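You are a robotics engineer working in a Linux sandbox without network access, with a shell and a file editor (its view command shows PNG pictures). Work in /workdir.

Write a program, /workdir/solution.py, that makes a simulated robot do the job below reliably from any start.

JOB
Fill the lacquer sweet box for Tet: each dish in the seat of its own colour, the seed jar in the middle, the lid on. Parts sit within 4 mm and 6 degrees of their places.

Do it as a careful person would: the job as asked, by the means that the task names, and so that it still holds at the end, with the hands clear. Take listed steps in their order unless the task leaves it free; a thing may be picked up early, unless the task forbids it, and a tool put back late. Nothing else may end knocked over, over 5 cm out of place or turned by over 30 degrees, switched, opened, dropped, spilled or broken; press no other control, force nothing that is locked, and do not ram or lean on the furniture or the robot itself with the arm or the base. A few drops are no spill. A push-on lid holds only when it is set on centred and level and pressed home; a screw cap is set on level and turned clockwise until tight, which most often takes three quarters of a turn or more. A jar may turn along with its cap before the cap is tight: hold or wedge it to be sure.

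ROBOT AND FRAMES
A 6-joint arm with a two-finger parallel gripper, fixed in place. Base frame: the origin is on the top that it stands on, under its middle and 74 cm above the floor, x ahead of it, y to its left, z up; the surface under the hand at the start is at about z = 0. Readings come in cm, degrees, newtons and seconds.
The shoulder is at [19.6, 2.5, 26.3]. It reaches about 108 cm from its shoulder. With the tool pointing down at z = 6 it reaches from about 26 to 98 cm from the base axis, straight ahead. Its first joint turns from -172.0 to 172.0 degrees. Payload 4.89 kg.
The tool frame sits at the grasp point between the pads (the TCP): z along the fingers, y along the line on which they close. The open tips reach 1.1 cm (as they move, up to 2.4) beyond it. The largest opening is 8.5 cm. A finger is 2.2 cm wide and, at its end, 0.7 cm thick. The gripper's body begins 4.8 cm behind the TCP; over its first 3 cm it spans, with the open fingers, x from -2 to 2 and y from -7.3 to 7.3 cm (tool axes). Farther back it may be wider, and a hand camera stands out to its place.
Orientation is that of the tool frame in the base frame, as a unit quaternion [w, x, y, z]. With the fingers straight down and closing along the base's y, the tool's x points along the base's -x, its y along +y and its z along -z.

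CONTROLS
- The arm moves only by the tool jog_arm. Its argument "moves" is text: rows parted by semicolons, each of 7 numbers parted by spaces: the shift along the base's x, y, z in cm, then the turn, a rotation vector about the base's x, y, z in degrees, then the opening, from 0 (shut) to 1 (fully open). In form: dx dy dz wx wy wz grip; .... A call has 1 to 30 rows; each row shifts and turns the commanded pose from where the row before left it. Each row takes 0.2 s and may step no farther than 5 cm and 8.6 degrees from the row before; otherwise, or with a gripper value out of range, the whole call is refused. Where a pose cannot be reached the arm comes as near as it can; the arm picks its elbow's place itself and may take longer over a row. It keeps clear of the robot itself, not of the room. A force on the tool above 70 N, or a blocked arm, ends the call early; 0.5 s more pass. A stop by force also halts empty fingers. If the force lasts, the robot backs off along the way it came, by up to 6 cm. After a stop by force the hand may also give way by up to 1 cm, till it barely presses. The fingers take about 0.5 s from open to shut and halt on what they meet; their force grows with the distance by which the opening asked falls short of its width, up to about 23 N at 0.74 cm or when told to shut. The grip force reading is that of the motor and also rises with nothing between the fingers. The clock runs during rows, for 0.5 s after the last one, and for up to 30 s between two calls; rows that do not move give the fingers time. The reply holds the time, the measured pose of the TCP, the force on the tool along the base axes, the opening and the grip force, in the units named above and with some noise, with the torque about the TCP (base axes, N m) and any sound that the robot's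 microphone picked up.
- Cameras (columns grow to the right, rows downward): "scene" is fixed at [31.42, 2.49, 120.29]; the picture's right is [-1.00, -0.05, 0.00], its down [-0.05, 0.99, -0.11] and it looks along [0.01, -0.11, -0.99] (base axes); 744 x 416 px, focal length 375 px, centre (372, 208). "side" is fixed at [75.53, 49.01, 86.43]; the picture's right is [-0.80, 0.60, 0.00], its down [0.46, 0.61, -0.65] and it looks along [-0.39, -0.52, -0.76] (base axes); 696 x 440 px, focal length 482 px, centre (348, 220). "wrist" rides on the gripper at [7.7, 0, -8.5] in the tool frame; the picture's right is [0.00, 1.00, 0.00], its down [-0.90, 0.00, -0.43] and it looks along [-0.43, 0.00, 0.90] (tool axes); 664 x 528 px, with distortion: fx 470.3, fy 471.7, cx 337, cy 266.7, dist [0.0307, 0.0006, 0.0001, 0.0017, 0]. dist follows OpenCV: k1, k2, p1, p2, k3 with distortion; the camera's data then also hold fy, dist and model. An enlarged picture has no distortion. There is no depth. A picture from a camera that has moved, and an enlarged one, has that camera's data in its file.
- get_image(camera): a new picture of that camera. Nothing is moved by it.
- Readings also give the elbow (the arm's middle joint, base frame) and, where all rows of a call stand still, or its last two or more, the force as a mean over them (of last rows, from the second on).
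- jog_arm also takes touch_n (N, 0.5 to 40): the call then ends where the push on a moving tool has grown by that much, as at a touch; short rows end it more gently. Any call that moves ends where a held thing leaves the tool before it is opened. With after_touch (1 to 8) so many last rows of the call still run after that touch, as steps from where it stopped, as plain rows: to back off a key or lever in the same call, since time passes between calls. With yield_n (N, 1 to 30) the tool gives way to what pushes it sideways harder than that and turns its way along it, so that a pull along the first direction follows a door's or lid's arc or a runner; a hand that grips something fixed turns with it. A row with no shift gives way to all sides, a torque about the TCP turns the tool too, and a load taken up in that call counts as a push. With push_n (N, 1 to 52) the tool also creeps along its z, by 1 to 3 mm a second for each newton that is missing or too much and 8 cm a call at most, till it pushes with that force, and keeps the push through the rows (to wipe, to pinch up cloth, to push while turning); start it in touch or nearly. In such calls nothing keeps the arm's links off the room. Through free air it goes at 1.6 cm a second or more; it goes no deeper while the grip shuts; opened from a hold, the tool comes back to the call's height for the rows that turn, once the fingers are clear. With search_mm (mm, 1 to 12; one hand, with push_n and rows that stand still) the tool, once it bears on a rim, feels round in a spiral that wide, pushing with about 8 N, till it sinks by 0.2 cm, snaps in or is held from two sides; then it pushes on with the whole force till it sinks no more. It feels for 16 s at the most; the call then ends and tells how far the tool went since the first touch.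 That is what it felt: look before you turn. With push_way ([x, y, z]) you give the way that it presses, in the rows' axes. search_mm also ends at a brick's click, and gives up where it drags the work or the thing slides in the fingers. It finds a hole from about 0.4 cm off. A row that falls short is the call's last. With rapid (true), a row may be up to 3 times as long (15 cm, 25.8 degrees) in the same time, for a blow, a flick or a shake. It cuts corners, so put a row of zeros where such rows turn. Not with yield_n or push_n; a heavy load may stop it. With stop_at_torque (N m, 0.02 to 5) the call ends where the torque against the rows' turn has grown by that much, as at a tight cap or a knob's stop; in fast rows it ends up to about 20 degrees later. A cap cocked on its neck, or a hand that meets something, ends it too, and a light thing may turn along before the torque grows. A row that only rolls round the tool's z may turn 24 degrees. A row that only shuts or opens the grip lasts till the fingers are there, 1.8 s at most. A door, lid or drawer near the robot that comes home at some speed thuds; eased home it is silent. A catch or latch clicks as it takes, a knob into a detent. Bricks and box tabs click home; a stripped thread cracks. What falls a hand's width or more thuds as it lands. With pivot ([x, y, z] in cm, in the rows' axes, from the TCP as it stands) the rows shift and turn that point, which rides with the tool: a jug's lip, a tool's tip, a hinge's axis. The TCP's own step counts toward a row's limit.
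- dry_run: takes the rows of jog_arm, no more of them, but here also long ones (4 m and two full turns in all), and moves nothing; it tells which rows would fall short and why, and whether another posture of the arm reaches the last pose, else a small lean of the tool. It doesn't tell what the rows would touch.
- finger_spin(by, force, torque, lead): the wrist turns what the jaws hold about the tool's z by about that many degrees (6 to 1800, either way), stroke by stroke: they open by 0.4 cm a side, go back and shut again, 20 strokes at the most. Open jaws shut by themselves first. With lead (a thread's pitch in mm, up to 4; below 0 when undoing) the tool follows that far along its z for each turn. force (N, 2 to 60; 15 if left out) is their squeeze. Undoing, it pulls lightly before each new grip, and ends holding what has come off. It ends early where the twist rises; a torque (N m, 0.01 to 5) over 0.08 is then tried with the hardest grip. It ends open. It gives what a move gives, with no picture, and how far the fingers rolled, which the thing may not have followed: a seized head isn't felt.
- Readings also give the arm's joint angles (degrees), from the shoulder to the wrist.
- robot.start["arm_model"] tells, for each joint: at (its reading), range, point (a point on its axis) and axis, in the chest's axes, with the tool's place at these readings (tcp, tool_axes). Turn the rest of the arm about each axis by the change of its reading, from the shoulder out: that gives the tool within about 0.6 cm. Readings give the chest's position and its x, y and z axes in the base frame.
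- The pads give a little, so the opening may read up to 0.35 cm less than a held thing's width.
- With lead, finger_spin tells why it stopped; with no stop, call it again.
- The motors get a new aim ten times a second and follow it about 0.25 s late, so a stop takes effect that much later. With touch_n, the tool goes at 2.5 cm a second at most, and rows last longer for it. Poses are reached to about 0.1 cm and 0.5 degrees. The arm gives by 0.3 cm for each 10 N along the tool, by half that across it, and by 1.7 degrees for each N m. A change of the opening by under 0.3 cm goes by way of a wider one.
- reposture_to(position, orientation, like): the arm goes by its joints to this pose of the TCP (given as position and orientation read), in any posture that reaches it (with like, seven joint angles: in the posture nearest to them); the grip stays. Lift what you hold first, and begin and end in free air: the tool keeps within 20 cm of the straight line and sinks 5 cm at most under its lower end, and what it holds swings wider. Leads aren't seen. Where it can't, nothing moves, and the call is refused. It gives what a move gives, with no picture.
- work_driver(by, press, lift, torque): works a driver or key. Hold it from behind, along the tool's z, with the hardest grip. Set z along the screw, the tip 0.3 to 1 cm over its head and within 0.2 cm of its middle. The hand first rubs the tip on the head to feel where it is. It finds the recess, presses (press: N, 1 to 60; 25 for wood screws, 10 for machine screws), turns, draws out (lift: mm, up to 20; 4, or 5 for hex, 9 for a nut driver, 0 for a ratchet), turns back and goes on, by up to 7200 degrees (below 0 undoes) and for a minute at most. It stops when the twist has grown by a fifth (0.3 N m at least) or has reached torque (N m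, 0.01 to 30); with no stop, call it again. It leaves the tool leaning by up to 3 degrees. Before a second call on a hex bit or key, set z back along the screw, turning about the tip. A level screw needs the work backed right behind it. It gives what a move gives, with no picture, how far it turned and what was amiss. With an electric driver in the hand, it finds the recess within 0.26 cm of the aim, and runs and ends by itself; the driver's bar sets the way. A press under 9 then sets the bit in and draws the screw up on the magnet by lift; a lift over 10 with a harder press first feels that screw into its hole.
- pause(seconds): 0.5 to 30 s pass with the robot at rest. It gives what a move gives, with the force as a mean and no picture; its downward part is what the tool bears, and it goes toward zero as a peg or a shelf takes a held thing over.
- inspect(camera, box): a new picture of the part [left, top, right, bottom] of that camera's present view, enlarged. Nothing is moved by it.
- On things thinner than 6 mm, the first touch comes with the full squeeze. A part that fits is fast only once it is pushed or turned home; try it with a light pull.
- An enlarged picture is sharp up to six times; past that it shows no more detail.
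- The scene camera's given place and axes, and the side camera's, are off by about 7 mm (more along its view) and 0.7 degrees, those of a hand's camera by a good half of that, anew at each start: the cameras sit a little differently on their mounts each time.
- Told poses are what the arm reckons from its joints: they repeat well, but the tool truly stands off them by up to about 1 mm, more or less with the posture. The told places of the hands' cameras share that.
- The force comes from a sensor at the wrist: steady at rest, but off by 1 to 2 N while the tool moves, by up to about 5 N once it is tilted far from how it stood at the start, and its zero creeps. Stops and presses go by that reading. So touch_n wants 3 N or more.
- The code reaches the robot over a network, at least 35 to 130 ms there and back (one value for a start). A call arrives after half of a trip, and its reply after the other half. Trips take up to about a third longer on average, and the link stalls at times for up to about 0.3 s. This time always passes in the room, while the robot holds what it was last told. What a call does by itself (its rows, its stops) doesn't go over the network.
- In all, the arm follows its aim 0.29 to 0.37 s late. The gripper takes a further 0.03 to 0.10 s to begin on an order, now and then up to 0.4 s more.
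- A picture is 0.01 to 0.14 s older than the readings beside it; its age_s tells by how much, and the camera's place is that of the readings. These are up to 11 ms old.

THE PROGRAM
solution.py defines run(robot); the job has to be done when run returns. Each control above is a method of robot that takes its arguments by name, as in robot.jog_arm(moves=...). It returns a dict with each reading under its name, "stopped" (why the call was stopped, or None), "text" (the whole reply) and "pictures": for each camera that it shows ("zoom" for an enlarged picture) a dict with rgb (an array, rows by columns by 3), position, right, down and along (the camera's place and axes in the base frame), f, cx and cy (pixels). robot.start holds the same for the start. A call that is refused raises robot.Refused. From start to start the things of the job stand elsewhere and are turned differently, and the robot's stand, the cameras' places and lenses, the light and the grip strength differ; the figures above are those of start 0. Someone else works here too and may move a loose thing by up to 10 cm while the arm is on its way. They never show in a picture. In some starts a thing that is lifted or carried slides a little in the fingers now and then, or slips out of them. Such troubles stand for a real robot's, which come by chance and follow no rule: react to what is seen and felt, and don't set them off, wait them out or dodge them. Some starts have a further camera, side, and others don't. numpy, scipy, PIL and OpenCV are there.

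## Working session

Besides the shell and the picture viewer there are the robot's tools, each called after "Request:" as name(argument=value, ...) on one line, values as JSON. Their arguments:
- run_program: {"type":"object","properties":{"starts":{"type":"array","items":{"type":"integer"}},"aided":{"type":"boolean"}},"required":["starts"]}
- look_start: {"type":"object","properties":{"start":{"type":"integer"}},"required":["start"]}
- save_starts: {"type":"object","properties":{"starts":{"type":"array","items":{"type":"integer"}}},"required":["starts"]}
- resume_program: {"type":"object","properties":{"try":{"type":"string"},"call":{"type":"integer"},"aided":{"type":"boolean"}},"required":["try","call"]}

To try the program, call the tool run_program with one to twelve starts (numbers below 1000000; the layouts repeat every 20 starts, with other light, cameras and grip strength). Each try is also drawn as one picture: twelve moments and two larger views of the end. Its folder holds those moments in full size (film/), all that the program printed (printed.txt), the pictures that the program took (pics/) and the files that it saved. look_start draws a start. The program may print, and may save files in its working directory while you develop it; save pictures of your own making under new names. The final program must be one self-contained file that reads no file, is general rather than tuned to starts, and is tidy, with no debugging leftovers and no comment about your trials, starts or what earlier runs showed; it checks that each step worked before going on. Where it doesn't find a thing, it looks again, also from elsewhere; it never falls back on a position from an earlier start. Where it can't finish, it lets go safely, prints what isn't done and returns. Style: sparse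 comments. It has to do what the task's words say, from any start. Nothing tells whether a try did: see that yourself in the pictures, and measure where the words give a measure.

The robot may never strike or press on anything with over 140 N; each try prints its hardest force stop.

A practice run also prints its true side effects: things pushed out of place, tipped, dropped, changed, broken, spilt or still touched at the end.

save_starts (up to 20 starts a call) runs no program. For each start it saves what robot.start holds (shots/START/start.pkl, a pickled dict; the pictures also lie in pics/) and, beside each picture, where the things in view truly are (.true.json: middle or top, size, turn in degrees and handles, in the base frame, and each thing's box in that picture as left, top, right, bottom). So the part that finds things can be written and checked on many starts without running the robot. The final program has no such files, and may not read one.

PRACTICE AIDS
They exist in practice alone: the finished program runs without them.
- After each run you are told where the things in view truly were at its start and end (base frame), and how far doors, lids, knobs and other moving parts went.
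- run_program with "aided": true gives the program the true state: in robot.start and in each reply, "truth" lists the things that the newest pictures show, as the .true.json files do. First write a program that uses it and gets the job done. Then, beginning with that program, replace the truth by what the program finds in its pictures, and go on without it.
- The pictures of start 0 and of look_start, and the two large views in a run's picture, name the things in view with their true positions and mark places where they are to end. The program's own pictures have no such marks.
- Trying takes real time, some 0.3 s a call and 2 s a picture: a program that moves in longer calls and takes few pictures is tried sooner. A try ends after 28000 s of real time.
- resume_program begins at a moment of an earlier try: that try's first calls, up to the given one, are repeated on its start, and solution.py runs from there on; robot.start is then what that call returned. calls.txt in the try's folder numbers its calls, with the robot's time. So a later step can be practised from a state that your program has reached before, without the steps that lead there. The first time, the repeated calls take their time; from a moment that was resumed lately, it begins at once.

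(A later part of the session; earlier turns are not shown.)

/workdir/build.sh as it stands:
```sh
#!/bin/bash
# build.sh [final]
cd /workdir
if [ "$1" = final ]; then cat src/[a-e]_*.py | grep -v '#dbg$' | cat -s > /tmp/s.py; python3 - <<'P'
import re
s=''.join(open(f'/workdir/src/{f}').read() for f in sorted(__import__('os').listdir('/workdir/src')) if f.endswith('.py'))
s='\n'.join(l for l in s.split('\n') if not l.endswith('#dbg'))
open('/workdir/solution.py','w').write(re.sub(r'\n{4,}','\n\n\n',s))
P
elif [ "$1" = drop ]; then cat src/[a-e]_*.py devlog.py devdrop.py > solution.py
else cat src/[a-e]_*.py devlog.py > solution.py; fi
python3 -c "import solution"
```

```bash
cd /workdir && cat src/c_arm.py src/d_table.py
```

```text
# ---------------------------------------------------------------- the arm

FULL_OPENING = 8.5
WRIST_LENGTH = 24.2
ROLL_LIMIT = 168


def tool_pose(place, yaw, lean=(0, 0, 0)):
    """A positive lean about y takes the wrist away from the camera's side."""
    return pose(place, turn(yaw * UP) @ turn(lean) @ FINGERS_DOWN)


def tool_angles(tool):
    axes = tool[:3, :3] @ FINGERS_DOWN
    yaw = yaw_of(axes)
    return yaw, turn_vector(turn(-yaw * UP) @ axes)


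def wrist_of(tool):
    return tool[:3, 3] - WRIST_LENGTH * tool[:3, 2]


class Arm:
    """Moves the tool. Poses are in the frame in which the wrist camera's place is given."""

    def __init__(self, robot):
        self.robot, start = robot, robot.start
        model = start["arm_model"]
        self.axis = np.array(model["point"][0][:2])
        out = np.array(model["point"][-1][:2]) - self.axis
        self.sidestep = float(out @ heading(model["at"][0] + 90))
        self.offset = np.zeros(3)
        self.read(start)
        self.aim = self.pose.copy()
        self.grip = min(self.opening / FULL_OPENING, 1.0)

    def read(self, reply):
        w, x, y, z = reply["orientation"]
        self.pose = pose(np.array(reply["position"]) + self.offset, Rotation.from_quat([x, y, z, w]).as_matrix())
        self.opening = reply["opening"]
        self.force = np.array(reply.get("mean force", reply["force"]))  #dbg
        self.stopped = reply["stopped"]

    def register(self, hand):
        """Take the hand's pose, as a picture gives it, for the start of the next move."""
        change = hand[:3, 3] - self.pose[:3, 3]
        if np.linalg.norm(change) < 0.6:
            self.offset += change
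        self.aim, self.pose = hand.copy(), hand.copy()

    def polar(self, place):
        out = place[:2] - self.axis
        return np.linalg.norm(out), angle_of(out)

    def bearing(self, place):
        """Angle of the first joint when the wrist is over this place."""
        radius, angle = self.polar(place)
        return angle - np.degrees(np.arcsin(np.clip(self.sidestep / radius, -1, 1)))

    def roll(self, tool):
        return wrap(tool_angles(tool)[0] - self.bearing(wrist_of(tool)))

    def within(self, tool, nearest, farthest=np.inf):
        """The pose, shifted so that the wrist keeps within these distances from the first joint."""
        radius, angle = self.polar(wrist_of(tool))
        return shifted(tool, lifted((np.clip(radius, nearest, farthest) - radius) * heading(angle), 0))

    def path(self, a, b):
        """Poses from a to b, round the base, turning the way that the last joint allows."""
        ends = []
        for end in (a, b):
            yaw, lean = tool_angles(end)
            ends.append([*self.polar(end[:3, 3]), end[2, 3], yaw, self.polar(wrist_of(end))[0], *lean])
        first, change = np.array(ends[0]), np.subtract(ends[1], ends[0])
        change[1] = wrap(change[1])
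        twist = change[1] + self.roll(b) - self.roll(a)
        change[3] = twist + wrap(change[3] - twist)
        bulge = min(0.002 * abs(change[3]) * np.linalg.norm(first[5:] + change[5:] / 2), 8)

        def at(share):
            radius, angle, z, yaw, wrist, *lean = first + share * change
            tool = tool_pose(lifted(self.axis + radius * heading(angle), z), yaw, lean)
            return self.within(tool, min(wrist + bulge * np.sin(np.pi * share), 38))
        return at

    def waypoints(self, a, b, speed):
        at = self.path(a, b)
        rows = self.rows(a, [at(share) for share in np.arange(1, 25) / 24])
        need = 24 * max(np.linalg.norm(rows[:, :3], axis=1).max() / 4.7,
                        np.linalg.norm(rows[:, 3:], axis=1).max() / 8.2) / speed
        if need < 0.4:
            return [b]
        ramp = min(2, int(need))
        pace = np.minimum(np.arange(1, int(need) + ramp + 3), ramp + 1).astype(float)
        pace = np.minimum(pace, pace[::-1])
        return [at(share) for share in np.cumsum(pace) / pace.sum()]

    @staticmethod
    def rows(start, poses):
        return np.array([np.r_[b[:3, 3] - a[:3, 3], turn_vector(b[:3, :3] @ a[:3, :3].T)]
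                         for a, b in zip([start, *poses], poses)])

    def text(self, poses):
        return ";".join(" ".join(f"{v:.4f}" for v in (*row, self.grip)) for row in self.rows(self.aim, poses))

    def jog(self, poses, **options):
        """Run through the poses; False if the arm was stopped or fell short."""
        for part in np.array_split(np.array(poses), -(-len(poses) // 30)):
            self.read(self.robot.jog_arm(moves=self.text(part), **options))
            miss = pose_step(inverse(part[-1]) @ self.pose)
            if self.stopped or np.linalg.norm(miss[:3]) > 0.7 or np.linalg.norm(miss[3:]) > 3:
                self.aim = self.pose.copy()
                return False
            self.aim = part[-1]
        return True

    def go(self, *targets, speed=1.0, opening=None, **options):
        if opening is not None:
            self.grip = min(opening / FULL_OPENING, 1.0)
        poses = [p for a, b in zip([self.aim, *targets], targets) for p in self.waypoints(a, b, speed)]
        return self.jog(poses + ([] if options else [poses[-1]]), **options)

    def set_opening(self, opening):
        self.grip = min(opening / FULL_OPENING, 1.0)
        self.jog([self.aim] * 3)

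    def samples(self, targets):
        poses = []
        for a, b in zip(targets, targets[1:]):
            count = 1 if apart(a, b) < 8 and abs(self.roll(a) - self.roll(b)) < 30 else 6
            poses += map(self.path(a, b), np.arange(1, count + 1) / count)
        return poses

    def reaches(self, *targets):
        if any(abs(self.roll(target)) > ROLL_LIMIT for target in targets):
            return False
        try:
            reply = self.robot.dry_run(moves=self.text(self.samples([self.aim, *targets])))
        except self.robot.Refused:
            return False
        return "every row is in reach" in reply["text"]

    def gaze(self, point, place, yaw):
        """A pose near place from which the wrist camera has the point in view, clear of the fingers."""
        sight = turn((0, -19, 0)) @ UP
        bearing = self.bearing(place)
        tool = tool_pose(place, bearing + np.clip(wrap(yaw - bearing), -140, 140))
        for _ in range(6):
            tool = self.within(tool, 33, 75)
            wanted = unit(point - (tool @ CAMERA_ON_TOOL)[:3, 3])
            tool[:3, :3] = turn(np.degrees(np.cross(tool[:3, :3] @ sight, wanted))) @ tool[:3, :3]
        return self.within(tool, 33, 75)


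# ---------------------------------------------------------------- what stands where

NEEDED = {DISH: len(PAINTS), JAR: 1, LID: 1}


class Setback(Exception):
    """A step did not work; the robot recovers and looks again."""


def require(condition, why):
    if not condition:
        raise Setback(why)


@dataclass(eq=False)
class Thing:
    shape: Shape
    pose: np.ndarray
    home: np.ndarray = None     # where it last stood level on the table
    seat: np.ndarray = None     # its pose in the box, once it sits there
    paint: int = None
    pattern: Pattern = None
    fallen: bool = False
    tint: np.ndarray = field(default_factory=lambda: np.zeros(len(PAINTS)))
    tried: list = field(default_factory=list)
    setbacks: int = 0

    def __str__(self):
        return self.shape.name if self.paint is None else f"{list(PAINTS)[self.paint]} {self.shape.name}"


def settle(views, shape, guess, bodies=(), tilt=4):
    """Fit a part that rests somewhere; it counts as level unless the pictures show otherwise."""
    yaw = 3 * bool(shape.period)
    free = fit(views, shape, guess, (0.4, 0.4, 0.4 + tilt / 20, tilt, tilt, yaw), bodies)
    level = max((fit(views, shape, levelled(start), (0.3, 0.3, 0.4, 0, 0, yaw), bodies)
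                 for start in (free.pose, guess)), key=lambda found: found.support)
    return free if tilt_of(free.pose) > 2.5 and free.support > level.support + 0.08 else level


class Table:
    """Finds the box and the parts and keeps track of them."""

    def __init__(self, robot, arm):
        self.robot, self.arm = robot, arm
        self.fixed = [name for name in robot.start["pictures"] if name != "wrist"]
        self.mount, self.box, self.first_box, self.seats = np.eye(4), None, None, None
        self.things, self.visited, self.surveys, self.newest = [], [], 0, None

    def view_of(self, picture, camera):
        if camera != "wrist":
            return View(picture, name=camera)
        return View(picture, self.mount, self.arm.opening)

    def look(self, camera="wrist"):
        view = self.view_of(self.robot.get_image(camera=camera)["pictures"][camera], camera)
        if camera == "wrist":
            self.arm.register(view.hand)
        return view

    def enlarge(self, view, shape, matrix):
        point = apply(matrix, shape.top / 2 * UP)
        if view.pixel_size(point) < 0.075:
            return view
        middle, half = view.project(point), (shape.radius + 3) / view.pixel_size(point)
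        box = np.clip(np.r_[middle - half, middle + half], 0, 2 * view.rgb.shape[1::-1]).round().astype(int)
        try:
            return self.view_of(self.robot.inspect(camera=view.name, box=box.tolist())["pictures"]["zoom"], view.name)
        except self.robot.Refused:
            return view

    def all(self, shape):
        return [thing for thing in self.things if thing.shape is shape]

    def seated(self, shape):
        return [thing for thing in self.all(shape) if thing.seat is not None]

    def bodies(self, without=None):
        return [placed(planes, thing.pose) for thing in self.things if thing is not without
                for planes in thing.shape.body]

    def covered(self):
        return any(apart(lid.pose, self.box) < 16 for lid in self.all(LID))

    def outside(self, point):
        """How far a point lies outside the area in which parts have stood, which is free of furniture."""
        corners = np.vstack([self.arm.axis, self.box[:2, 3] + circle(20), *self.visited])
        return -cv2.pointPolygonTest(cv2.convexHull(corners.astype(np.float32)), point[:2].tolist(), True)

    def cruise(self, a, b, load=None):
        """A height that clears what stands near the way from a to b."""
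        way = [self.arm.path(a, b)(share) for share in np.linspace(0, 1, 12)]
        reach = 15 + (load.shape.radius if load else 5)
        tops = [thing.pose[2, 3] + thing.shape.top for thing in self.things
                if thing is not load and min(apart(thing.pose, p) for p in way) < reach]
        return max([FLOOR + DISH_HEIGHT, *tops]) + 1.3

    def travel(self, target, opening=FULL_OPENING):
        start = self.arm.aim
        z = max(self.cruise(start, target) + 4, min(start[2, 3], target[2, 3]))
        if start[2, 3] < z - 0.5:
            self.arm.go(at_height(start, z))
        self.arm.go(at_height(start, z), at_height(target, z), target, opening=opening)
        require(not self.arm.stopped, "the arm was stopped on its way")

    def look_at(self, point, way, back, z):
        """Look at a point along a heading, from that far back."""
        self.travel(self.arm.gaze(point, lifted(point[:2] - back * heading(way), z), way))
        return self.look()

    # the box

    def spot_box(self, view, centre, half, bodies=()):
        found = [fit([self.enlarge(view, BOX, guess)], BOX, guess, (0.6, 0.6, 1.0, 1, 1, 2), bodies)
                 for _, guess in search(view, BOX, centre, half, 0, 0.25, 3)]
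        return max((f for f in found if f.support > BOX.support and f.seen > 0.2),
                   key=lambda f: f.support * f.seen, default=None)

    def find_box(self):
        arm = self.arm
        bearing, z = arm.bearing(arm.pose[:3, 3]), max(arm.pose[2, 3], 25)
        for swing in (None, -25, 25, -50, 50):
            if swing:
                way = bearing + swing * np.copysign(1, bearing)
                self.travel(tool_pose(lifted(arm.axis + 40 * heading(way + 18), z), way))
            for camera in [*self.fixed, "wrist"]:
                found = self.spot_box(self.look(camera), arm.axis + (30, 0), 75)
                if found and self.measure_box(at_height(levelled(found.pose), 0)):
                    return
        raise Setback("the box was not found")

    def measure_box(self, box):
        """Look at the box from all round, which also shows how the camera sits on the hand."""
        arm = self.arm
        above = lifted(box[:2, 3], max(arm.pose[2, 3], 22))
        self.travel(arm.within(tool_pose(above, arm.bearing(above) + np.clip(arm.roll(arm.pose), -140, 140)), 33))
        for _ in range(3):
            views, poses = [], []
            for roll, back, z in ((0, 0, 22), (-130, -9, 20), (-90, 7, 15), (90, 7, 15), (130, -9, 20)):
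                view = self.look_at(box[:3, 3] + 2 * UP, arm.bearing(box[:3, 3]) + roll, back, z)
                found = self.spot_box(view, box[:2, 3], 13)
                if found:
                    box = turned_like(found.pose, box, BOX.period)
                    views.append(view)
                    poses.append(box)
                elif not views:
                    return False
            box, mount, error = calibrate(views, poses)
            print("calibrated", len(views), pose_step(box), pose_step(mount), round(error, 2))  #dbg
            if len(views) > 3 and error < 1.0:
                for view in views:
                    view.camera = view.given @ mount
                self.mount, self.box, self.first_box, self.seats = mount, box, box, seat_colours(views, box)
                return True
        return False

    def fit_box(self, view, guess, spread):
        bodies = [placed(planes, thing.pose if thing.seat is None else guess @ thing.seat)
                  for thing in self.things for planes in thing.shape.body]
        return fit([view], BOX, guess, (spread, spread, 0, 0, 0, 2.5 * spread), bodies)

    def set_box(self, box):
        self.box = box
        for thing in self.things:
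            if thing.seat is not None:
                thing.pose = box @ thing.seat

    def follow_box(self, view):
        """Measure the box anew, or look for it near by; what sits in it goes with it."""
        found = self.fit_box(view, self.box, 0.25)
        print("      box %.2f %.2f" % (found.support, found.seen), pose_step(inverse(self.box) @ found.pose)[[0, 1, 5]])  #dbg
        if found.seen < 0.09:
            tops = [(dish, apply(dish.pose, DISH_HEIGHT * UP)[None]) for dish in self.seated(DISH)]
            filled = [seat_is_filled(view, dish.pose) for dish, top in tops if view.sees(top, self.bodies(dish))[0]]
            print("      filled", filled)  #dbg
            if len(filled) > 2 and sum(filled) >= max(3, len(filled) - (found.support > 0.2)):
                return True
        elif found.support > 0.2:
            trust = min(1.0, 16 * found.support * found.seen)
            self.set_box(self.box @ step_pose(trust * pose_step(inverse(self.box) @ found.pose)))
            return True
        centre = self.box[:2, 3]
        guesses = [guess for _, guess in search(view, BOX, centre, 13, 0, 0.15, 4)]
        if self.seated(DISH):
            guesses += [guess @ inverse(dish_seat(0)) for _, guess in search(view, DISH, centre, 19, FLOOR, 0.5, 4)]
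        guesses = [at_height(turned_like(guess, self.box, BOX.period), self.box[2, 3]) for guess in guesses]
        found = max((self.fit_box(view, guess, 0.5) for guess in guesses), default=found,
                    key=lambda other: other.support * (other.seen > 0.06))
        print("      box elsewhere %.2f %.2f" % (found.support, found.seen), pose_step(inverse(self.box) @ found.pose)[[0, 1, 5]])  #dbg
        if found.support < BOX.support or found.seen < 0.06:
            return False
        self.set_box(found.pose)
        return True

    def sits(self, view, thing):
        """Whether a thing that was set into the box shows in its seat."""
        if thing.shape is DISH:
            return seat_is_filled(view, thing.pose)
        spread = (0.1, 0.1, 0.1, 0, 0, 1 if thing.shape.period else 0)
        found = fit([view], thing.shape, thing.pose, spread, self.bodies(thing))
        print("      sits", thing, "%.2f %.2f" % (found.support, found.seen), pose_step(inverse(thing.pose) @ found.pose))  #dbg
        return found.support > 0.7 * thing.shape.support and apart(found.pose, thing.pose) < 0.4

    def review(self, things, view=None):
        """Check the box and these things in it; what seems amiss gets another look."""
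        covered = self.covered()
        for roll, z in ((0, 19), (90, 21), (-90, 27), (0, 33)):
            view = view or self.look_at(self.box[:3, 3] + 3 * UP, self.arm.bearing(self.box[:3, 3]) + roll, 2, z)
            found = covered or self.follow_box(view)
            if found:
                things = [thing for thing in things if not self.sits(view, thing)]
                if not things:
                    return
            view = None
        require(found, "the box is not where it was")
        for thing in things:
            thing.seat, thing.fallen = None, True
        raise Setback("not in its seat: " + ", ".join(map(str, things)))

    def review_all(self, view=None):
        self.review([thing for thing in self.things if thing.seat is not None], view)

    # the parts

    def detect(self, view, shape, centre, half):
        """Parts of this shape that stand on the table near a place, each with the view that shows it best."""
        results = []
        lids = [lid.pose for lid in self.all(LID) if shape is not LID]
        for score, guess in search(view, shape, centre, half, BOARD / 2, 0.5, 9):
            if (any(apart(guess, other) < 12 for other in [self.box, *lids])
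                    or any(apart(guess, found.pose) < 6.2 and score < best - 0.12 for best, found, _ in results)
                    or (shape is DISH and not holds_sweets(view, guess))):
                continue
            close = self.enlarge(view, shape, guess)
            found = settle([close], shape, guess)
            if found.support > max(shape.support, (1.3 - score) * (shape is DISH)) and found.seen > 0.55:
                results.append((score, found, close))
        kept = []
        for _, found, close in sorted(results, key=lambda r: -r[0] - r[1].support):
            if all(apart(found.pose, other) > 6.2 for other, _ in kept):
                kept.append((found.pose, close))
        return kept

    def observe(self, view, shape, centre, half):
        """Bring the things near a place up to date, and return those that were seen."""
        seen = []
        for matrix, close in self.detect(view, shape, centre, half):
            near = [thing for thing in self.all(shape)
                    if thing.seat is None and thing not in seen and apart(matrix, thing.pose) < 4.5]
            thing = min(near, key=lambda other: apart(matrix, other.pose), default=Thing(shape, matrix))
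            seen.append(thing)
            if not near:
                self.things.append(thing)
            if view.name == "wrist":
                self.note(thing, matrix)
                if shape is DISH:
                    thing.tint = thing.tint + likeness(wall_colours(close, matrix, self.bodies(thing)))
        return seen

    def hunt(self, thing):
        """Look from three sides for a thing that fell and may lie tilted, or on top of others."""
        shape, point = thing.shape, lifted(thing.pose[:2, 3], 5)
        views = [self.look_at(point, self.arm.bearing(point) + roll, 3, 16 + shape.top) for roll in (-110, 0, 110)]
        guesses = [guess for view in views for base in (BOARD / 2, 2.4, 4.4)
                   for _, guess in search(view, shape, point[:2], 9, base, 0.36, 4)
                   if shape is not DISH or holds_sweets(view, guess)]
        taken = [other.pose for other in self.all(shape) if other is not thing]
        fits = [settle(views, shape, guess, self.bodies(thing), 12) for guess in [thing.pose, *guesses]]
        fits = [found for found in fits if all(np.linalg.norm((found.pose - other)[:3, 3]) > 2.5 for other in taken)
                and (shape is not DISH or sum(holds_sweets(view, found.pose) for view in views) > 1)]
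        best = max(fits, key=lambda found: found.support, default=None)
        print("      hunt", len(guesses), best and ("%.2f" % best.support, pose_step(best.pose)))  #dbg
        if best and best.support > shape.support:
            self.note(thing, best.pose)
            return views
        return None

    def pin_down(self, views, thing, guess):
        """The thing's exact pose from the last, closest view; the others help to tell its height."""
        shape, view, bodies = thing.shape, views[-1], self.bodies(thing)
        if apart(guess, self.box) < 14:
            found = settle(views, shape, guess, bodies)
            return found if found.support > 0.8 * shape.support else None
        found = settle([view], shape, guess, bodies)
        print("      measure", thing, "%.2f %.2f" % (found.support, found.seen), pose_step(inverse(guess) @ found.pose))  #dbg
        if found.support < shape.support or apart(found.pose, guess) > 1.5:
            return None
        if tilt_of(found.pose) > 0.1:
            return settle(views, shape, found.pose, bodies)
        ray, spread = apply(found.pose, shape.level * UP) - view.eye, (0.15, 0.15, 0, 0, 0, bool(shape.period))
        drops = [self.box[2, 3] + level - found.pose[2, 3] for level in (0, BOARD)]
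        fits = [fit(views, shape, shifted(found.pose, ray * drop / ray[2]), spread, bodies)
                for drop in drops if abs(drop) < 0.6]
        print("      levels", np.array(drops), ["%.2f" % f.support for f in fits])  #dbg
        if not fits:
            return found
        return fit([view], shape, max(fits, key=lambda other: other.support).pose, spread, bodies)

    def note(self, thing, matrix):
        thing.pose = matrix
        if apart(matrix, self.box) > BOX.radius + thing.shape.radius / 2 and tilt_of(matrix) < 2:
            thing.home = matrix
        self.visited.append(matrix[:2, 3])

    def survey(self):
        """Look all round the box, each time from other places."""
        out, z, offset = ((5, 34, 0), (15, 27, 30), (10, 38, 15))[self.surveys % 3]
        centre, front = self.box[:2, 3], self.arm.bearing(self.box[:3, 3])
        self.surveys += 1
        for index, roll in enumerate(np.arange(150, -180, -60) - offset):
            way = heading(front + roll)
            view = self.look_at(lifted(centre + (out + 24) * way, 3), front + roll, 24, z)
            for shape in (LID, JAR, DISH):
                if shape is DISH or not self.all(shape):
                    self.observe(view, shape, centre + (out + 32) * way, 30)
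            for camera in self.fixed if self.surveys > 1 and index in (1, 4) else ():
                view = self.look(camera)
                for shape in (LID, JAR, DISH):
                    if len(self.all(shape)) < NEEDED[shape]:
                        self.observe(view, shape, centre, 65)

    def revisit(self, thing):
        """Look closely at a thing, which may have been moved. Returns the views of it; none if it is gone."""
        point = thing.pose[:3, 3] + 3 * UP
        in_box = apart(thing.pose, self.box) < 14
        for swing, back, z in () if in_box else ((0, 9, 15.5), (30, 12, 19), (-30, 14, 22)):
            known = list(self.things)
            view = self.look_at(point, angle_of(point - self.box[:3, 3]) + swing, back, z + thing.shape.top)
            seen = self.observe(view, thing.shape, point[:2], 16)
            fresh = [other for other in seen if other not in known]
            if fresh and thing not in seen:
                heir = min(fresh, key=lambda other: apart(other.pose, thing.pose))
                self.things.remove(heir)
                self.note(thing, heir.pose)
                thing.tint = thing.tint / 2 + heir.tint
            if fresh or thing in seen:
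                return [view]
        views = self.hunt(thing) if in_box or thing.fallen else None
        if not views:
            self.things.remove(thing)
        return views

    def take_stock(self, shape):
        """Look round again if parts are missing, or for the stale one if there are too many."""
        while len(self.all(shape)) < NEEDED[shape] and self.surveys < 4:
            self.survey()
            print("survey", [(t.shape.name, t.pose[:3, 3].round(1).tolist()) for t in self.things])  #dbg
        loose = [thing for thing in self.all(shape) if thing.seat is None]
        if loose and loose[-1] is not self.newest:
            self.newest = loose[-1]
            for thing in sorted(loose[:-1], key=lambda other: apart(other.pose, loose[-1].pose))[:3] + loose[-1:]:
                if len(self.all(shape)) > NEEDED[shape]:
                    self.revisit(thing)

    def assign_paints(self):
        loose = [dish for dish in self.all(DISH) if dish.seat is None]
        free = sorted(set(range(len(PAINTS))) - {dish.paint for dish in self.seated(DISH)})
        for dish in loose:
            dish.paint = None
        scores = np.array([(dish.tint - dish.tint.max())[free] for dish in loose]).reshape(len(loose), len(free))
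        for row, column in zip(*linear_sum_assignment(scores, maximize=True)):
            loose[row].paint = free[column]
        return [dish for dish in loose if dish.paint is not None]

    def bare_spots(self, thing):
        """Places round the box, the nearest first, where the table shows no edge."""
        radius, views = thing.shape.radius + 0.8, []
        front = self.arm.polar(self.box[:3, 3])[1]
        ticks = np.arange(-radius, radius + 0.1, 0.4)
        disc = grid(ticks, ticks, 0)
        inside = np.linalg.norm(disc[1:, 1:], axis=-1) < radius
        places = itertools.product((2, 6, 10, 15), range(-120, 121, 8))
        for gap, swing in sorted(places, key=lambda place: 5 * place[0] + abs(place[1])):
            spot = self.box[:2, 3] + (BOX.radius + radius + gap) * heading(front + swing)
            if self.outside(spot) > 6 or self.arm.polar(spot)[0] < 28 or any(
                    np.linalg.norm(other.pose[:2, 3] - spot) < other.shape.radius + radius
                    for other in self.things if other is not thing):
                continue
            points = disc + lifted(spot, 0)
            showing = [view for view in views if view.sees(points[1:, 1:][inside]).all()]
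            if not showing and len(views) < 7:
                views.append(self.look_at(lifted(spot, 0), front + swing, 5, 26))
                showing = views[-1:]
            if any(np.percentile(contrast(view, points)[inside], 98.5) < 1.15 for view in showing):
                yield spot
```

```bash
cd /workdir && cat src/e_job.py
```

```text
# ---------------------------------------------------------------- the job

LEANS = (-32, -25, -18, -10, 0, 10, 18, 25, 32, 39, 46)
NUDGES = ((0, 0), (0, 0.16), (0, -0.16), (0.14, 0), (0.05, 0.32), (0.05, -0.32), (-0.14, 0), (0.25, 0))
MOST_SETBACKS, MOST_STEPS = 6, 36
MOST_BOX_SHIFT = 4.3
POISE = WALL_TOP + 0.5


@dataclass
class Move:
    cost: float
    start: np.ndarray
    goal: np.ndarray
    grip: np.ndarray    # the tool's pose in the part's frame
    opening: float
    key: tuple


def grip_on(shape, side, lean):
    """The pads take the part across its x axis, centred on it, and the tool leans about that axis."""
    depth = min(shape.depth, shape.depth + 0.2 - 1.1 * np.sin(np.radians(abs(lean))))
    middle = tool_pose((0, 0, shape.top - depth / 2), side, (0, lean, 0))
    return middle @ pose((depth / 2 / np.cos(np.radians(lean)) - tip_reach(shape.width)) * UP)


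def hand_points(opening):
    pad, tip = opening / 2, tip_reach(opening)
    finger = [(pad, tip), (pad + 0.75, tip), (pad, tip - 1.5), (pad + 0.9, tip - 1.5), (pad + 2, tip - 3), (7.3, -4.8)]
    points = [(x, side * y, z) for x in (-1.1, 0, 1.1) for side in (1, -1) for y, z in finger]
    return np.array(points + [(x, y, z) for x in (-5.4, 9.7) for y in (-1.7, 1.7) for z in (-8, -11.8)])


def variants(matrix, shape):
    """The poses in which the part looks the same."""
    return [matrix @ upright(0, 0, 0, yaw) for yaw in range(0, 360, shape.period or 30)]


class Job:
    def __init__(self, robot):
        self.arm = Arm(robot)
        self.table = Table(robot, self.arm)
        self.load = self.held = None    # the thing in the hand, and its pose in the tool's frame
        self.blocked, self.box_drawn = [], False

    # planning

    def strain(self, tool, opening, bodies):
        """How awkward a pose of the hand is; infinite if it is out of the question."""
        wrist = wrist_of(tool)
        radius, roll = self.arm.polar(wrist)[0], abs(self.arm.roll(tool))
        if not 26.5 < radius < 94 or roll > ROLL_LIMIT:
            return np.inf
        points = apply(tool, hand_points(opening))
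        room = min((points @ planes[:, :3].T - planes[:, 3]).max(1).min() for planes in bodies)
        outside = self.table.outside(wrist)
        if room < 0.05 or outside > 2.5:
            return np.inf
        excess = [29.5 - radius, radius - 85, roll - 130, 0.6 - room, outside + 4,
                  self.table.outside(apply(tool, (9.7, 0, -9.5)))]
        return float(np.maximum(excess, 0) @ (4, 2, 0.2, 30, 4, 0.5) + 0.02 * roll)

    def moves(self, thing, start, goal):
        """Ways to take the thing from start to goal with one grip, the easiest first."""
        shape, moves = thing.shape, []
        bodies = self.table.bodies(thing) + [placed(BOX.body[0], self.table.box)]
        for side, lean, margin in itertools.product((90, -90) if shape is DISH else (90,), LEANS, (1.3, 0.7)):
            grip, opening = grip_on(shape, side, lean), shape.width + margin
            (first, a), (second, b) = (
                min(((self.strain(end @ grip, width, bodies), end) for end in variants(place, shape)),
                    key=lambda pair: pair[0])
                for place, width in ((start, opening), (goal, shape.width + 0.8)))
            cost = first + second + 0.5 * abs(lean) + 4 * max(-18 - lean, 0) + 20 * (1.3 - margin)
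            cost += 15 * thing.tried.count((side, lean))
            if cost < np.inf:
                moves.append(Move(cost, a, b, grip, opening, (side, lean)))
        return sorted(moves, key=lambda move: move.cost)

    def reachable(self, moves):
        """The first move that the arm can make, with some room for error at its start."""
        checked = set()
        for move in moves:
            if move.key not in checked and len(checked) < 10:
                checked.add(move.key)
                start, goal = (shifted(end, -0.5 * UP) @ move.grip for end in (move.start, move.goal))
                radius, angle = self.arm.polar(wrist_of(start))
                start = shifted(start, lifted(heading(angle), 0) * (1.2 if radius > 60 else -0.4))
                if self.arm.reaches(*(shifted(end, z * UP) for end in (start, goal) for z in (6, 0, 6))):
                    return move
        return None

    def way_home(self, thing):
        others = [other.pose for other in self.table.things if other is not thing]
        if thing.home is None or apart(thing.home, self.table.box) < 17 or min(apart(thing.home, p) for p in others) < 8:
            return None
        return self.reachable(self.moves(thing, thing.pose, thing.home))

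    def detour(self, thing, goal):
        """A move to a bare spot on the table from which another grip takes the thing to its goal."""
        for spot in itertools.islice(self.table.bare_spots(thing), 8):
            print("      spot", spot)  #dbg
            stops = [upright(*spot, 0, yaw) for yaw in range(0, thing.shape.period or 1, 30)]
            routes = [(self.moves(thing, thing.pose, stop), self.moves(thing, stop, goal)) for stop in stops]
            for first, second in sorted(filter(all, routes), key=lambda r: r[0][0].cost + r[1][0].cost)[:2]:
                move = self.reachable(second) and self.reachable(first)
                if move:
                    return move
        return None

    # handling

    def check_hold(self):
        if abs(self.arm.opening - self.load.shape.width) > 0.5:
            thing, self.load = self.load, None
            thing.pose, thing.fallen = at_height(levelled(self.arm.pose @ self.held), BOARD / 2), True
            raise Setback(f"the {thing} slipped from the fingers")

    def carry(self, *places, **options):
        """Move the load through these poses of its own; False if the arm was stopped."""
        done = self.arm.go(*(place @ inverse(self.held) for place in places), **options)
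        self.check_hold()
        self.load.pose = self.arm.pose @ self.held
        return done

    def carry_over(self, goal, rise=0):
        start = self.arm.pose @ self.held
        z = self.table.cruise(self.arm.pose, goal @ inverse(self.held), self.load)
        z += rise + self.load.shape.radius * np.sin(np.radians(tilt_of(start)))
        z = max(z, start[2, 3] + 1.5 * (start[2, 3] < 6))
        require(self.carry(at_height(start, z), speed=0.35) and self.carry(at_height(goal, z), speed=0.7),
                f"the {self.load} could not be carried to its place")

    def check_load(self):
        """Look at how the load sits in the fingers; it may have slid."""
        view, thing = self.table.look(), self.load
        shape, guess = thing.shape, view.hand @ self.held
        pads = pose((shape.top - shape.depth / 2) * UP)
        if shape is DISH:
            found, least = Fit(guess), Pattern.LEAST
            for drop, swing in itertools.product((0, 0.5, 1.0), (0, 10, -10)):
                if found.support < 0.75:
                    start = guess @ pads @ step_pose(np.array([0, 0, -drop, swing, 0, 0])) @ inverse(pads)
                    found = max(found, thing.pattern.follow(view, start, (0.1, 0.07, 0.5, 4, 0.3, 0.3)),
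                                key=lambda other: other.support)
        else:
            spread = (0.15, 0.4, 0.6, 4, 1, 3) if shape is LID else (0.1, 0.1, 0.6, 0, 0, 0)
            found, least = fit([view], shape, guess, spread), 0.75 * shape.support
        slide = np.abs(pose_step(inverse(guess @ pads) @ found.pose @ pads))
        print("      held %.2f" % found.support, pose_step(inverse(guess @ pads) @ found.pose @ pads), self.arm.opening)  #dbg
        # The light on a small load changes as the hand turns, so a slight shift is no slide.
        if found.support > least and (shape is LID or slide[1:3].max() > 0.25 or slide[3] > 3.5):
            self.held = inverse(view.hand) @ found.pose
        thing.pose = view.hand @ self.held
        return view

    def approach(self, thing, move, views):
        """Bring the open hand over the thing and measure it from there."""
        arm, table = self.arm, self.table
        tool = move.start @ move.grip
        hover = at_height(move.start, max(table.cruise(tool, tool, thing), move.start[2, 3] + 4)) @ move.grip
        inward = lifted(unit((table.box - hover)[:2, 3]), 0) * (apart(hover, table.box) > 14)
        table.travel(arm.within(shifted(hover, 6 * inward), 29), move.opening)
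        if not arm.go(hover, touch_n=6):
            thing.tried.append(move.key)
            arm.go(shifted(arm.aim, 4 * inward), speed=0.3)
            raise Setback(f"the way to the {thing} is blocked")
        found = table.pin_down([*views, table.look()], thing, move.start)
        require(found, f"the {thing} is not where it was")
        print("      near", self.versus(thing, found.pose))  #dbg
        table.note(thing, found.pose)

    def pick(self, thing, move):
        arm, table, shape = self.arm, self.table, thing.shape
        tool = thing.pose @ move.grip
        arm.go(shifted(tool, (shape.depth + 1) * UP), speed=0.4)
        still = fit([table.look()], shape, thing.pose, (0.1, 0.1, 0.1, 0, 0, 0), table.bodies(thing))
        print("      still %.2f %.2f" % (still.support, still.seen))  #dbg
        require(still.support > 0.65 * shape.support, f"the {thing} is not where it was")
        thing.tried.append(move.key)
        require(arm.go(tool, touch_n=5, speed=0.08), f"the fingers did not get down to the {thing}")
        arm.set_opening(0)
        if abs(arm.opening - shape.width) > 0.4:
            arm.set_opening(move.opening)
            raise Setback(f"the fingers did not close on the {thing}")
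        view = table.look()
        aside = apply(inverse(view.hand) @ thing.pose, (shape.top - shape.depth / 2) * UP)[1]
        thing.pose = shifted(thing.pose, -aside * view.hand[:3, 1])
        found = fit([view], shape, thing.pose, (0.12, 0.12, 0, 0, 0, 0.5 * bool(shape.period)))
        print("      closed %.2f" % found.support, pose_step(inverse(thing.pose) @ found.pose), aside)  #dbg
        thing.pose = thing.pose @ step_pose(0.6 * pose_step(inverse(thing.pose) @ found.pose))
        if shape is DISH:
            thing.pattern = Pattern(view, thing.pose)
        thing.fallen = False
        self.load, self.held = thing, inverse(view.hand) @ thing.pose

    def lower(self, goal):
        """Let the load down until it bears; True if it does so at the goal's height."""
        self.carry(shifted(goal, -0.7 * UP), touch_n=4, speed=0.04)
        print("      down", pose_step(inverse(goal) @ self.load.pose), self.arm.force)  #dbg
        return bool(self.arm.stopped) and self.load.pose[2, 3] - goal[2, 3] < 0.4

    def release(self):
        thing, self.load = self.load, None
        self.arm.set_opening(thing.shape.width + 0.8)
        self.arm.go(shifted(self.arm.aim, 5 * UP), speed=0.3)

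    def set_down(self, goal):
        self.carry_over(goal)
        self.carry(shifted(goal, 1.8 * UP), touch_n=5)
        if not self.arm.stopped:
            self.lower(shifted(goal, -BOARD * UP))
        require(self.arm.stopped, f"nothing bears the {self.load} there")
        self.release()

    def sight(self):
        """Look at the load and the box below it, which a lid hides; False if the box is not seen."""
        view = self.check_load()
        return self.load.shape is LID or self.table.follow_box(view)

    def sink(self, spot):
        """Carry the load over its spot in the box and down between its neighbours; False if it snags."""
        table, rise = self.table, 0
        for _ in range(4):
            self.carry_over(table.box @ spot, rise)
            if not self.sight():
                rise = 5
            elif apart(self.load.pose, table.box @ spot) < 1.2:
                break
        else:
            raise Setback("the box is not where it was")
        goal = table.box @ spot
        over = at_height(goal, table.cruise(goal, goal, self.load))
        self.carry(over, speed=0.4)
        if self.carry(at_height(goal, POISE), touch_n=4, speed=0.08):
            return True
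        self.carry(at_height(self.load.pose, over[2, 3]), speed=0.3)
        return False

    def insert(self, seat):
        thing, table, poised, snags = self.load, self.table, False, 0
        for nudge in NUDGES:
            spot = seat @ pose((*nudge, 0))
            if not poised and not self.sink(spot):
                snags += 1
                require(snags < 5, f"something is in the way of the {thing}")
                continue
            self.sight()
            goal = table.box @ spot
            poised = apart(self.load.pose, goal) < 1.2
            if poised:
                self.carry(at_height(goal, POISE), speed=0.3)
                if self.lower(goal):
                    break
                self.carry(at_height(self.load.pose, POISE), speed=0.2)
        else:
            raise Setback(f"the {thing} does not go into its place")
        if thing.shape is LID:
            self.carry(shifted(self.load.pose, -0.5 * UP), touch_n=8, speed=0.02)
            print("      press", pose_step(inverse(goal) @ self.load.pose), self.arm.force)  #dbg
        self.release()
        thing.seat, thing.pose = seat, table.box @ seat
        if thing.shape is LID:
            self.arm.go(shifted(self.arm.aim, 6 * UP))
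        table.review([thing], table.look())

    def draw_box_back(self):
        """Pull a box that was moved out of reach part of the way back, by the wall of an empty seat."""
        arm, table = self.arm, self.table
        way = lifted((table.first_box - table.box)[:2, 3], 0)
        shift = unit(way) * min(np.linalg.norm(way), MOST_BOX_SHIFT)
        empty = set(table.seats) - {table.seats[dish.paint] for dish in table.seated(DISH)}
        bodies = table.bodies()
        grips = [upright(0, 0, 0, angle) @ tool_pose((9.35, 0, WALL_TOP - 1 + tip_reach(0.7)), side)
                 for angle in empty for side in (90, -90)]
        grip = min(grips, key=lambda g: self.strain(table.box @ g, 2.5, bodies) - (table.box @ g)[:3, 3] @ unit(way))
        table.travel(shifted(table.box @ grip, 6 * UP), 2.5)
        before = table.box
        require(table.follow_box(table.look()) and apart(table.box, before) < 1, "the box is not where it was")
        tool = table.box @ grip
        require(arm.go(tool, touch_n=5, speed=0.1), "the fingers did not get down to the box's wall")
        arm.set_opening(0)
        if 0.2 < arm.opening < 1.2:
            self.box_drawn = True
            arm.go(shifted(tool, shift), touch_n=20, speed=0.1)
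            table.set_box(shifted(table.box, lifted((arm.pose - tool)[:2, 3], 0)))
        arm.set_opening(2.5)
        arm.go(shifted(arm.aim, 6 * UP), speed=0.3)
        table.review_all()

    # the order of work

    def seat_of(self, thing):
        return dish_seat(self.table.seats[thing.paint]) if thing.shape is DISH else pose(FLOOR * UP)

    def stage(self):
        return next((shape for shape, count in NEEDED.items() if len(self.table.seated(shape)) < count), None)

    def choose(self, shape):
        """The next thing to put in: of the dishes, the one whose seat is nearest to the robot."""
        table = self.table
        things = table.assign_paints() if shape is DISH else table.all(shape)
        return min((thing for thing in things if thing.setbacks < MOST_SETBACKS and thing not in self.blocked),
                   key=lambda thing: self.arm.polar((table.box @ self.seat_of(thing))[:3, 3])[0], default=None)

    def put_in(self, thing):
        table, shape = self.table, thing.shape
        if shape is JAR:
            table.review_all()
        views = table.revisit(thing)
        print("==", thing, thing.tint.round(1), self.versus(thing, thing.pose))  #dbg
        if not views or thing is not self.choose(shape):
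            return
        goal = table.box @ self.seat_of(thing)
        direct = self.reachable(self.moves(thing, thing.pose, goal))
        if not direct and not self.reachable(self.moves(thing, goal, goal)):
            if shape is DISH and not self.box_drawn and apart(table.box, table.first_box) > 1.5:
                return self.draw_box_back()
            return self.blocked.append(thing)
        # What lies in the box or aslant cannot be measured well, so it goes back on the table first.
        astray = shape is not LID and (apart(thing.pose, table.box) < 14 or tilt_of(thing.pose) > 10)
        move = (astray and self.way_home(thing)) or (not astray and direct) or self.detour(thing, goal) or direct
        if not move:
            return self.blocked.append(thing)
        print("   move", move is direct, move.key, "cost %.0f" % move.cost, move.opening)  #dbg
        seat = inverse(table.box) @ move.goal
        if shape is LID and not table.covered():
            table.travel(at_height(move.goal, 9) @ move.grip)
            table.review_all(table.look())
        self.approach(thing, move, views)
        self.pick(thing, move)
        if move is direct:
            self.insert(seat)
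        else:
            self.set_down(move.goal)
            thing.tried.clear()
        self.blocked.clear()

    def let_go(self):
        """Put the load back where it stood, or else down where it is, and raise the hand."""
        try:
            if self.load and self.load.home is not None:
                self.set_down(turned_like(self.load.home, self.load.pose, self.load.shape.period))
        except Setback as why:
            print(why)
        if self.load:
            self.arm.go(shifted(self.arm.aim, -(self.arm.pose @ self.held)[2, 3] * UP), touch_n=4, speed=0.06)
            self.release()
        if self.arm.aim[2, 3] < 10.5:
            self.arm.go(at_height(self.arm.aim, 10.5), speed=0.4)

    def work(self):
        table, troubled = self.table, False
        table.find_box()
        for _ in range(MOST_STEPS):
            shape, thing = self.stage(), None
            if shape is None:
                return
            try:
                if troubled and not table.covered():
                    troubled = False
                    table.review_all()
                table.take_stock(shape)
                thing = self.choose(shape)
                if thing is None:
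                    return
                self.put_in(thing)
            except Setback as why:
                print(why)
                if thing:
                    thing.setbacks += 1
                troubled = True
                self.let_go()

    def finish(self):
        table = self.table
        self.let_go()
        if table.box is not None:
            above = lifted(table.box[:2, 3], 24)
            table.travel(self.arm.within(tool_pose(above, self.arm.bearing(above)), 33))

    def undone(self):
        seated = {dish.paint for dish in self.table.seated(DISH)}
        return ([f"{name} dish" for paint, name in enumerate(PAINTS) if paint not in seated]
                + [shape.name for shape in (JAR, LID) if not self.table.seated(shape)])

    def versus(self, thing, matrix):  #dbg
        truth = [t for t in getattr(self.arm.robot, "truth", {}).values() if thing.shape.name in t["name"]]  #dbg
        if not truth: return "", np.zeros(4)  #dbg
        t = min(truth, key=lambda t: np.hypot(*(t["centre"][:2] - matrix[:2, 3])))  #dbg
        return t["name"][:4], np.r_[apply(matrix, thing.shape.top / 2 * UP) - t["centre"], wrap(yaw_of(matrix) + 90 - t["yaw"], thing.shape.period or 1e-9)]  #dbg


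def run(robot):
    job = Job(robot)
    for part in (job.work, job.finish):
        try:
            part()
        except (Setback, robot.Refused) as why:
            print(why)
    undone = job.undone()
    print("Not in place: " + ", ".join(undone) if undone else "The box is filled and closed.")
```

```bash
cd /workdir && cat devlog.py devdrop.py stats.py moved.py; ./build.sh && echo ok
```

```text
class Logged:
    def __init__(self, robot):
        self._r, self.start, self.Refused, self.log = robot, robot.start, robot.Refused, [("start", {}, robot.start)]
        self.t0 = __import__("time").time()
        self.truth = {t["name"]: t for t in robot.start.get("truth", [])}
    def __getattr__(self, name):
        def call(**kw):
            if len(self.log) > 600 or __import__("time").time() - self.t0 > 2600: raise RuntimeError("practice cap")
            r = getattr(self._r, name)(**kw)
            self.log.append((name, kw, r))
            self.truth.update({t["name"]: t for t in r.get("truth", [])})
            if name == "jog_arm":
                extra = [l for l in r["text"].split("\n") if l.split(":")[0] not in ("time","position","orientation","force","torque","opening","gripper_force","joint angles","elbow","chest position","chest axes","mean force","joints allow a turn about the tool's z of")]
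                extra = [e for e in extra if "changed by as much" not in e]
                if extra: print("   [%d] t=%s" % (len(self.log)-1, r["time"]), r["position"], r["force"], r["opening"], " | ".join(e[:34] if "changed by as much" in e else e[:150] for e in extra))
            return r
        return call

_run, _print, _lines, _robot = run, print, [], []
def print(*a):
    line = " ".join(map(str, a))
    _lines.append("%3d %s" % (len(_robot[0].log) - 1, line))
    if not line.startswith((" ", "==", "survey", "calibrated")): _print(_lines[-1])
def run(robot):
    import pickle, time
    np.set_printoptions(precision=2, suppress=True, linewidth=200, legacy="1.25")
    logged = Logged(robot); _robot[:] = [logged]
    t0 = time.time()
    try:
        _run(logged)
    finally:
        _print("real %.0f s cpu %.0f s" % (time.time() - t0, time.process_time()))
        open("trace.txt", "w").write("\n".join(_lines) + "\n")
        pickle.dump(logged.log, open("log.pkl", "wb"))

_insert, _dropped = Job.insert, set()
_rng = np.random.default_rng()
def _drop_insert(self, seat):
    thing = self.load
    if str(thing) in _dropped or (thing.shape is DISH and len(_dropped) in (0, 2, 4) and not _dropped.add(str(thing))):
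        return _insert(self, seat)
    _dropped.add(str(thing))
    goal, start = self.table.box @ seat, self.load.pose
    at = self.arm.path(self.arm.pose, goal @ inverse(self.held))
    share = _rng.uniform(0.72, 0.97)
    place = levelled(at(share) @ self.held)
    self.carry_over(place)
    print("DROP", thing, "%.2f" % share, pose_step(inverse(self.table.box) @ self.load.pose))
    self.arm.set_opening(8.5)
    self.check_hold()
Job.insert = _drop_insert
import sys,re,numpy as np,collections
np.set_printoptions(precision=2,suppress=True,linewidth=200)
S=collections.defaultdict(list)
vec=lambda l:np.array(re.search(r'\[([^\]]*)\]',l)[1].replace(',',' ').split(),float)
for p in sys.argv[1:]:
    who=''
    for l in open(p+'/trace.txt'):
        w=l.split()
        if len(w)<2: continue
        tag=f"{p.split('start')[1]}:{w[0]}"
        if w[1]=='==': who=w[2]
        kind='dish' if who not in('jar','lid') else who
        if w[1] in('still','closed','held'): S[w[1]+' '+kind].append((float(w[2]),tag+who[:3]))
        if w[1]=='box' and w[2]!='elsewhere': S['box'].append((float(w[2]),tag))
        if w[1]=='sits': S['sits '+w[2]].append((float(w[3]),tag))
        if w[1]=='measure': S['measure '+kind].append((float(re.search(r' (\d\.\d\d) ',l)[1]),tag+who[:3]))
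        if w[1]=='down':
            z=vec(l)[2];S['down'].append((z,tag+who[:3]))
for k,v in sorted(S.items()):
    v.sort()
    if k=='down': print(k,np.percentile([a for a,_ in v if a<.4],[0,10,50,90,100]),[x for x in v if x[0]>.24 and not .7<x[0]<.95],'~.8:',[t for a,t in v if .7<a<.95])
    else: print(k,len(v),'median %.2f'%np.median([a for a,_ in v]),v[:4])
import pickle,sys,glob,numpy as np
for path in sys.argv[1:]:
    log=pickle.load(open(path+'/log.pkl','rb'));T={};W={}
    op=8.5;pos=None;lastheld=-99
    for i,(n,kw,r) in enumerate(log):
        op=r.get('opening',op);pos=r.get('position',pos)
        for t in r.get('truth',[]):
            c=np.array(t['centre']);k=t['name']+('' if 'board' not in t['name'] else str(c[1]>0))
            if 'board' in k: continue
            if k in T:
                d=np.linalg.norm(c[:2]-T[k][0][:2]);near=any(np.hypot(*(np.array(x[2]['position'][:2])-T[k][0][:2]))<4 and x[2]['opening']<5.6 for x in log[max(W[k]-1,0):i+1] if 'position' in x[2])
                if d>0.3 and not near: print(path,W[k],i,k,T[k][0],c,round(d,1),round(t.get('yaw',0)-T[k][1]))
            T[k]=(c,t.get('yaw',0));W[k]=i
ok
```

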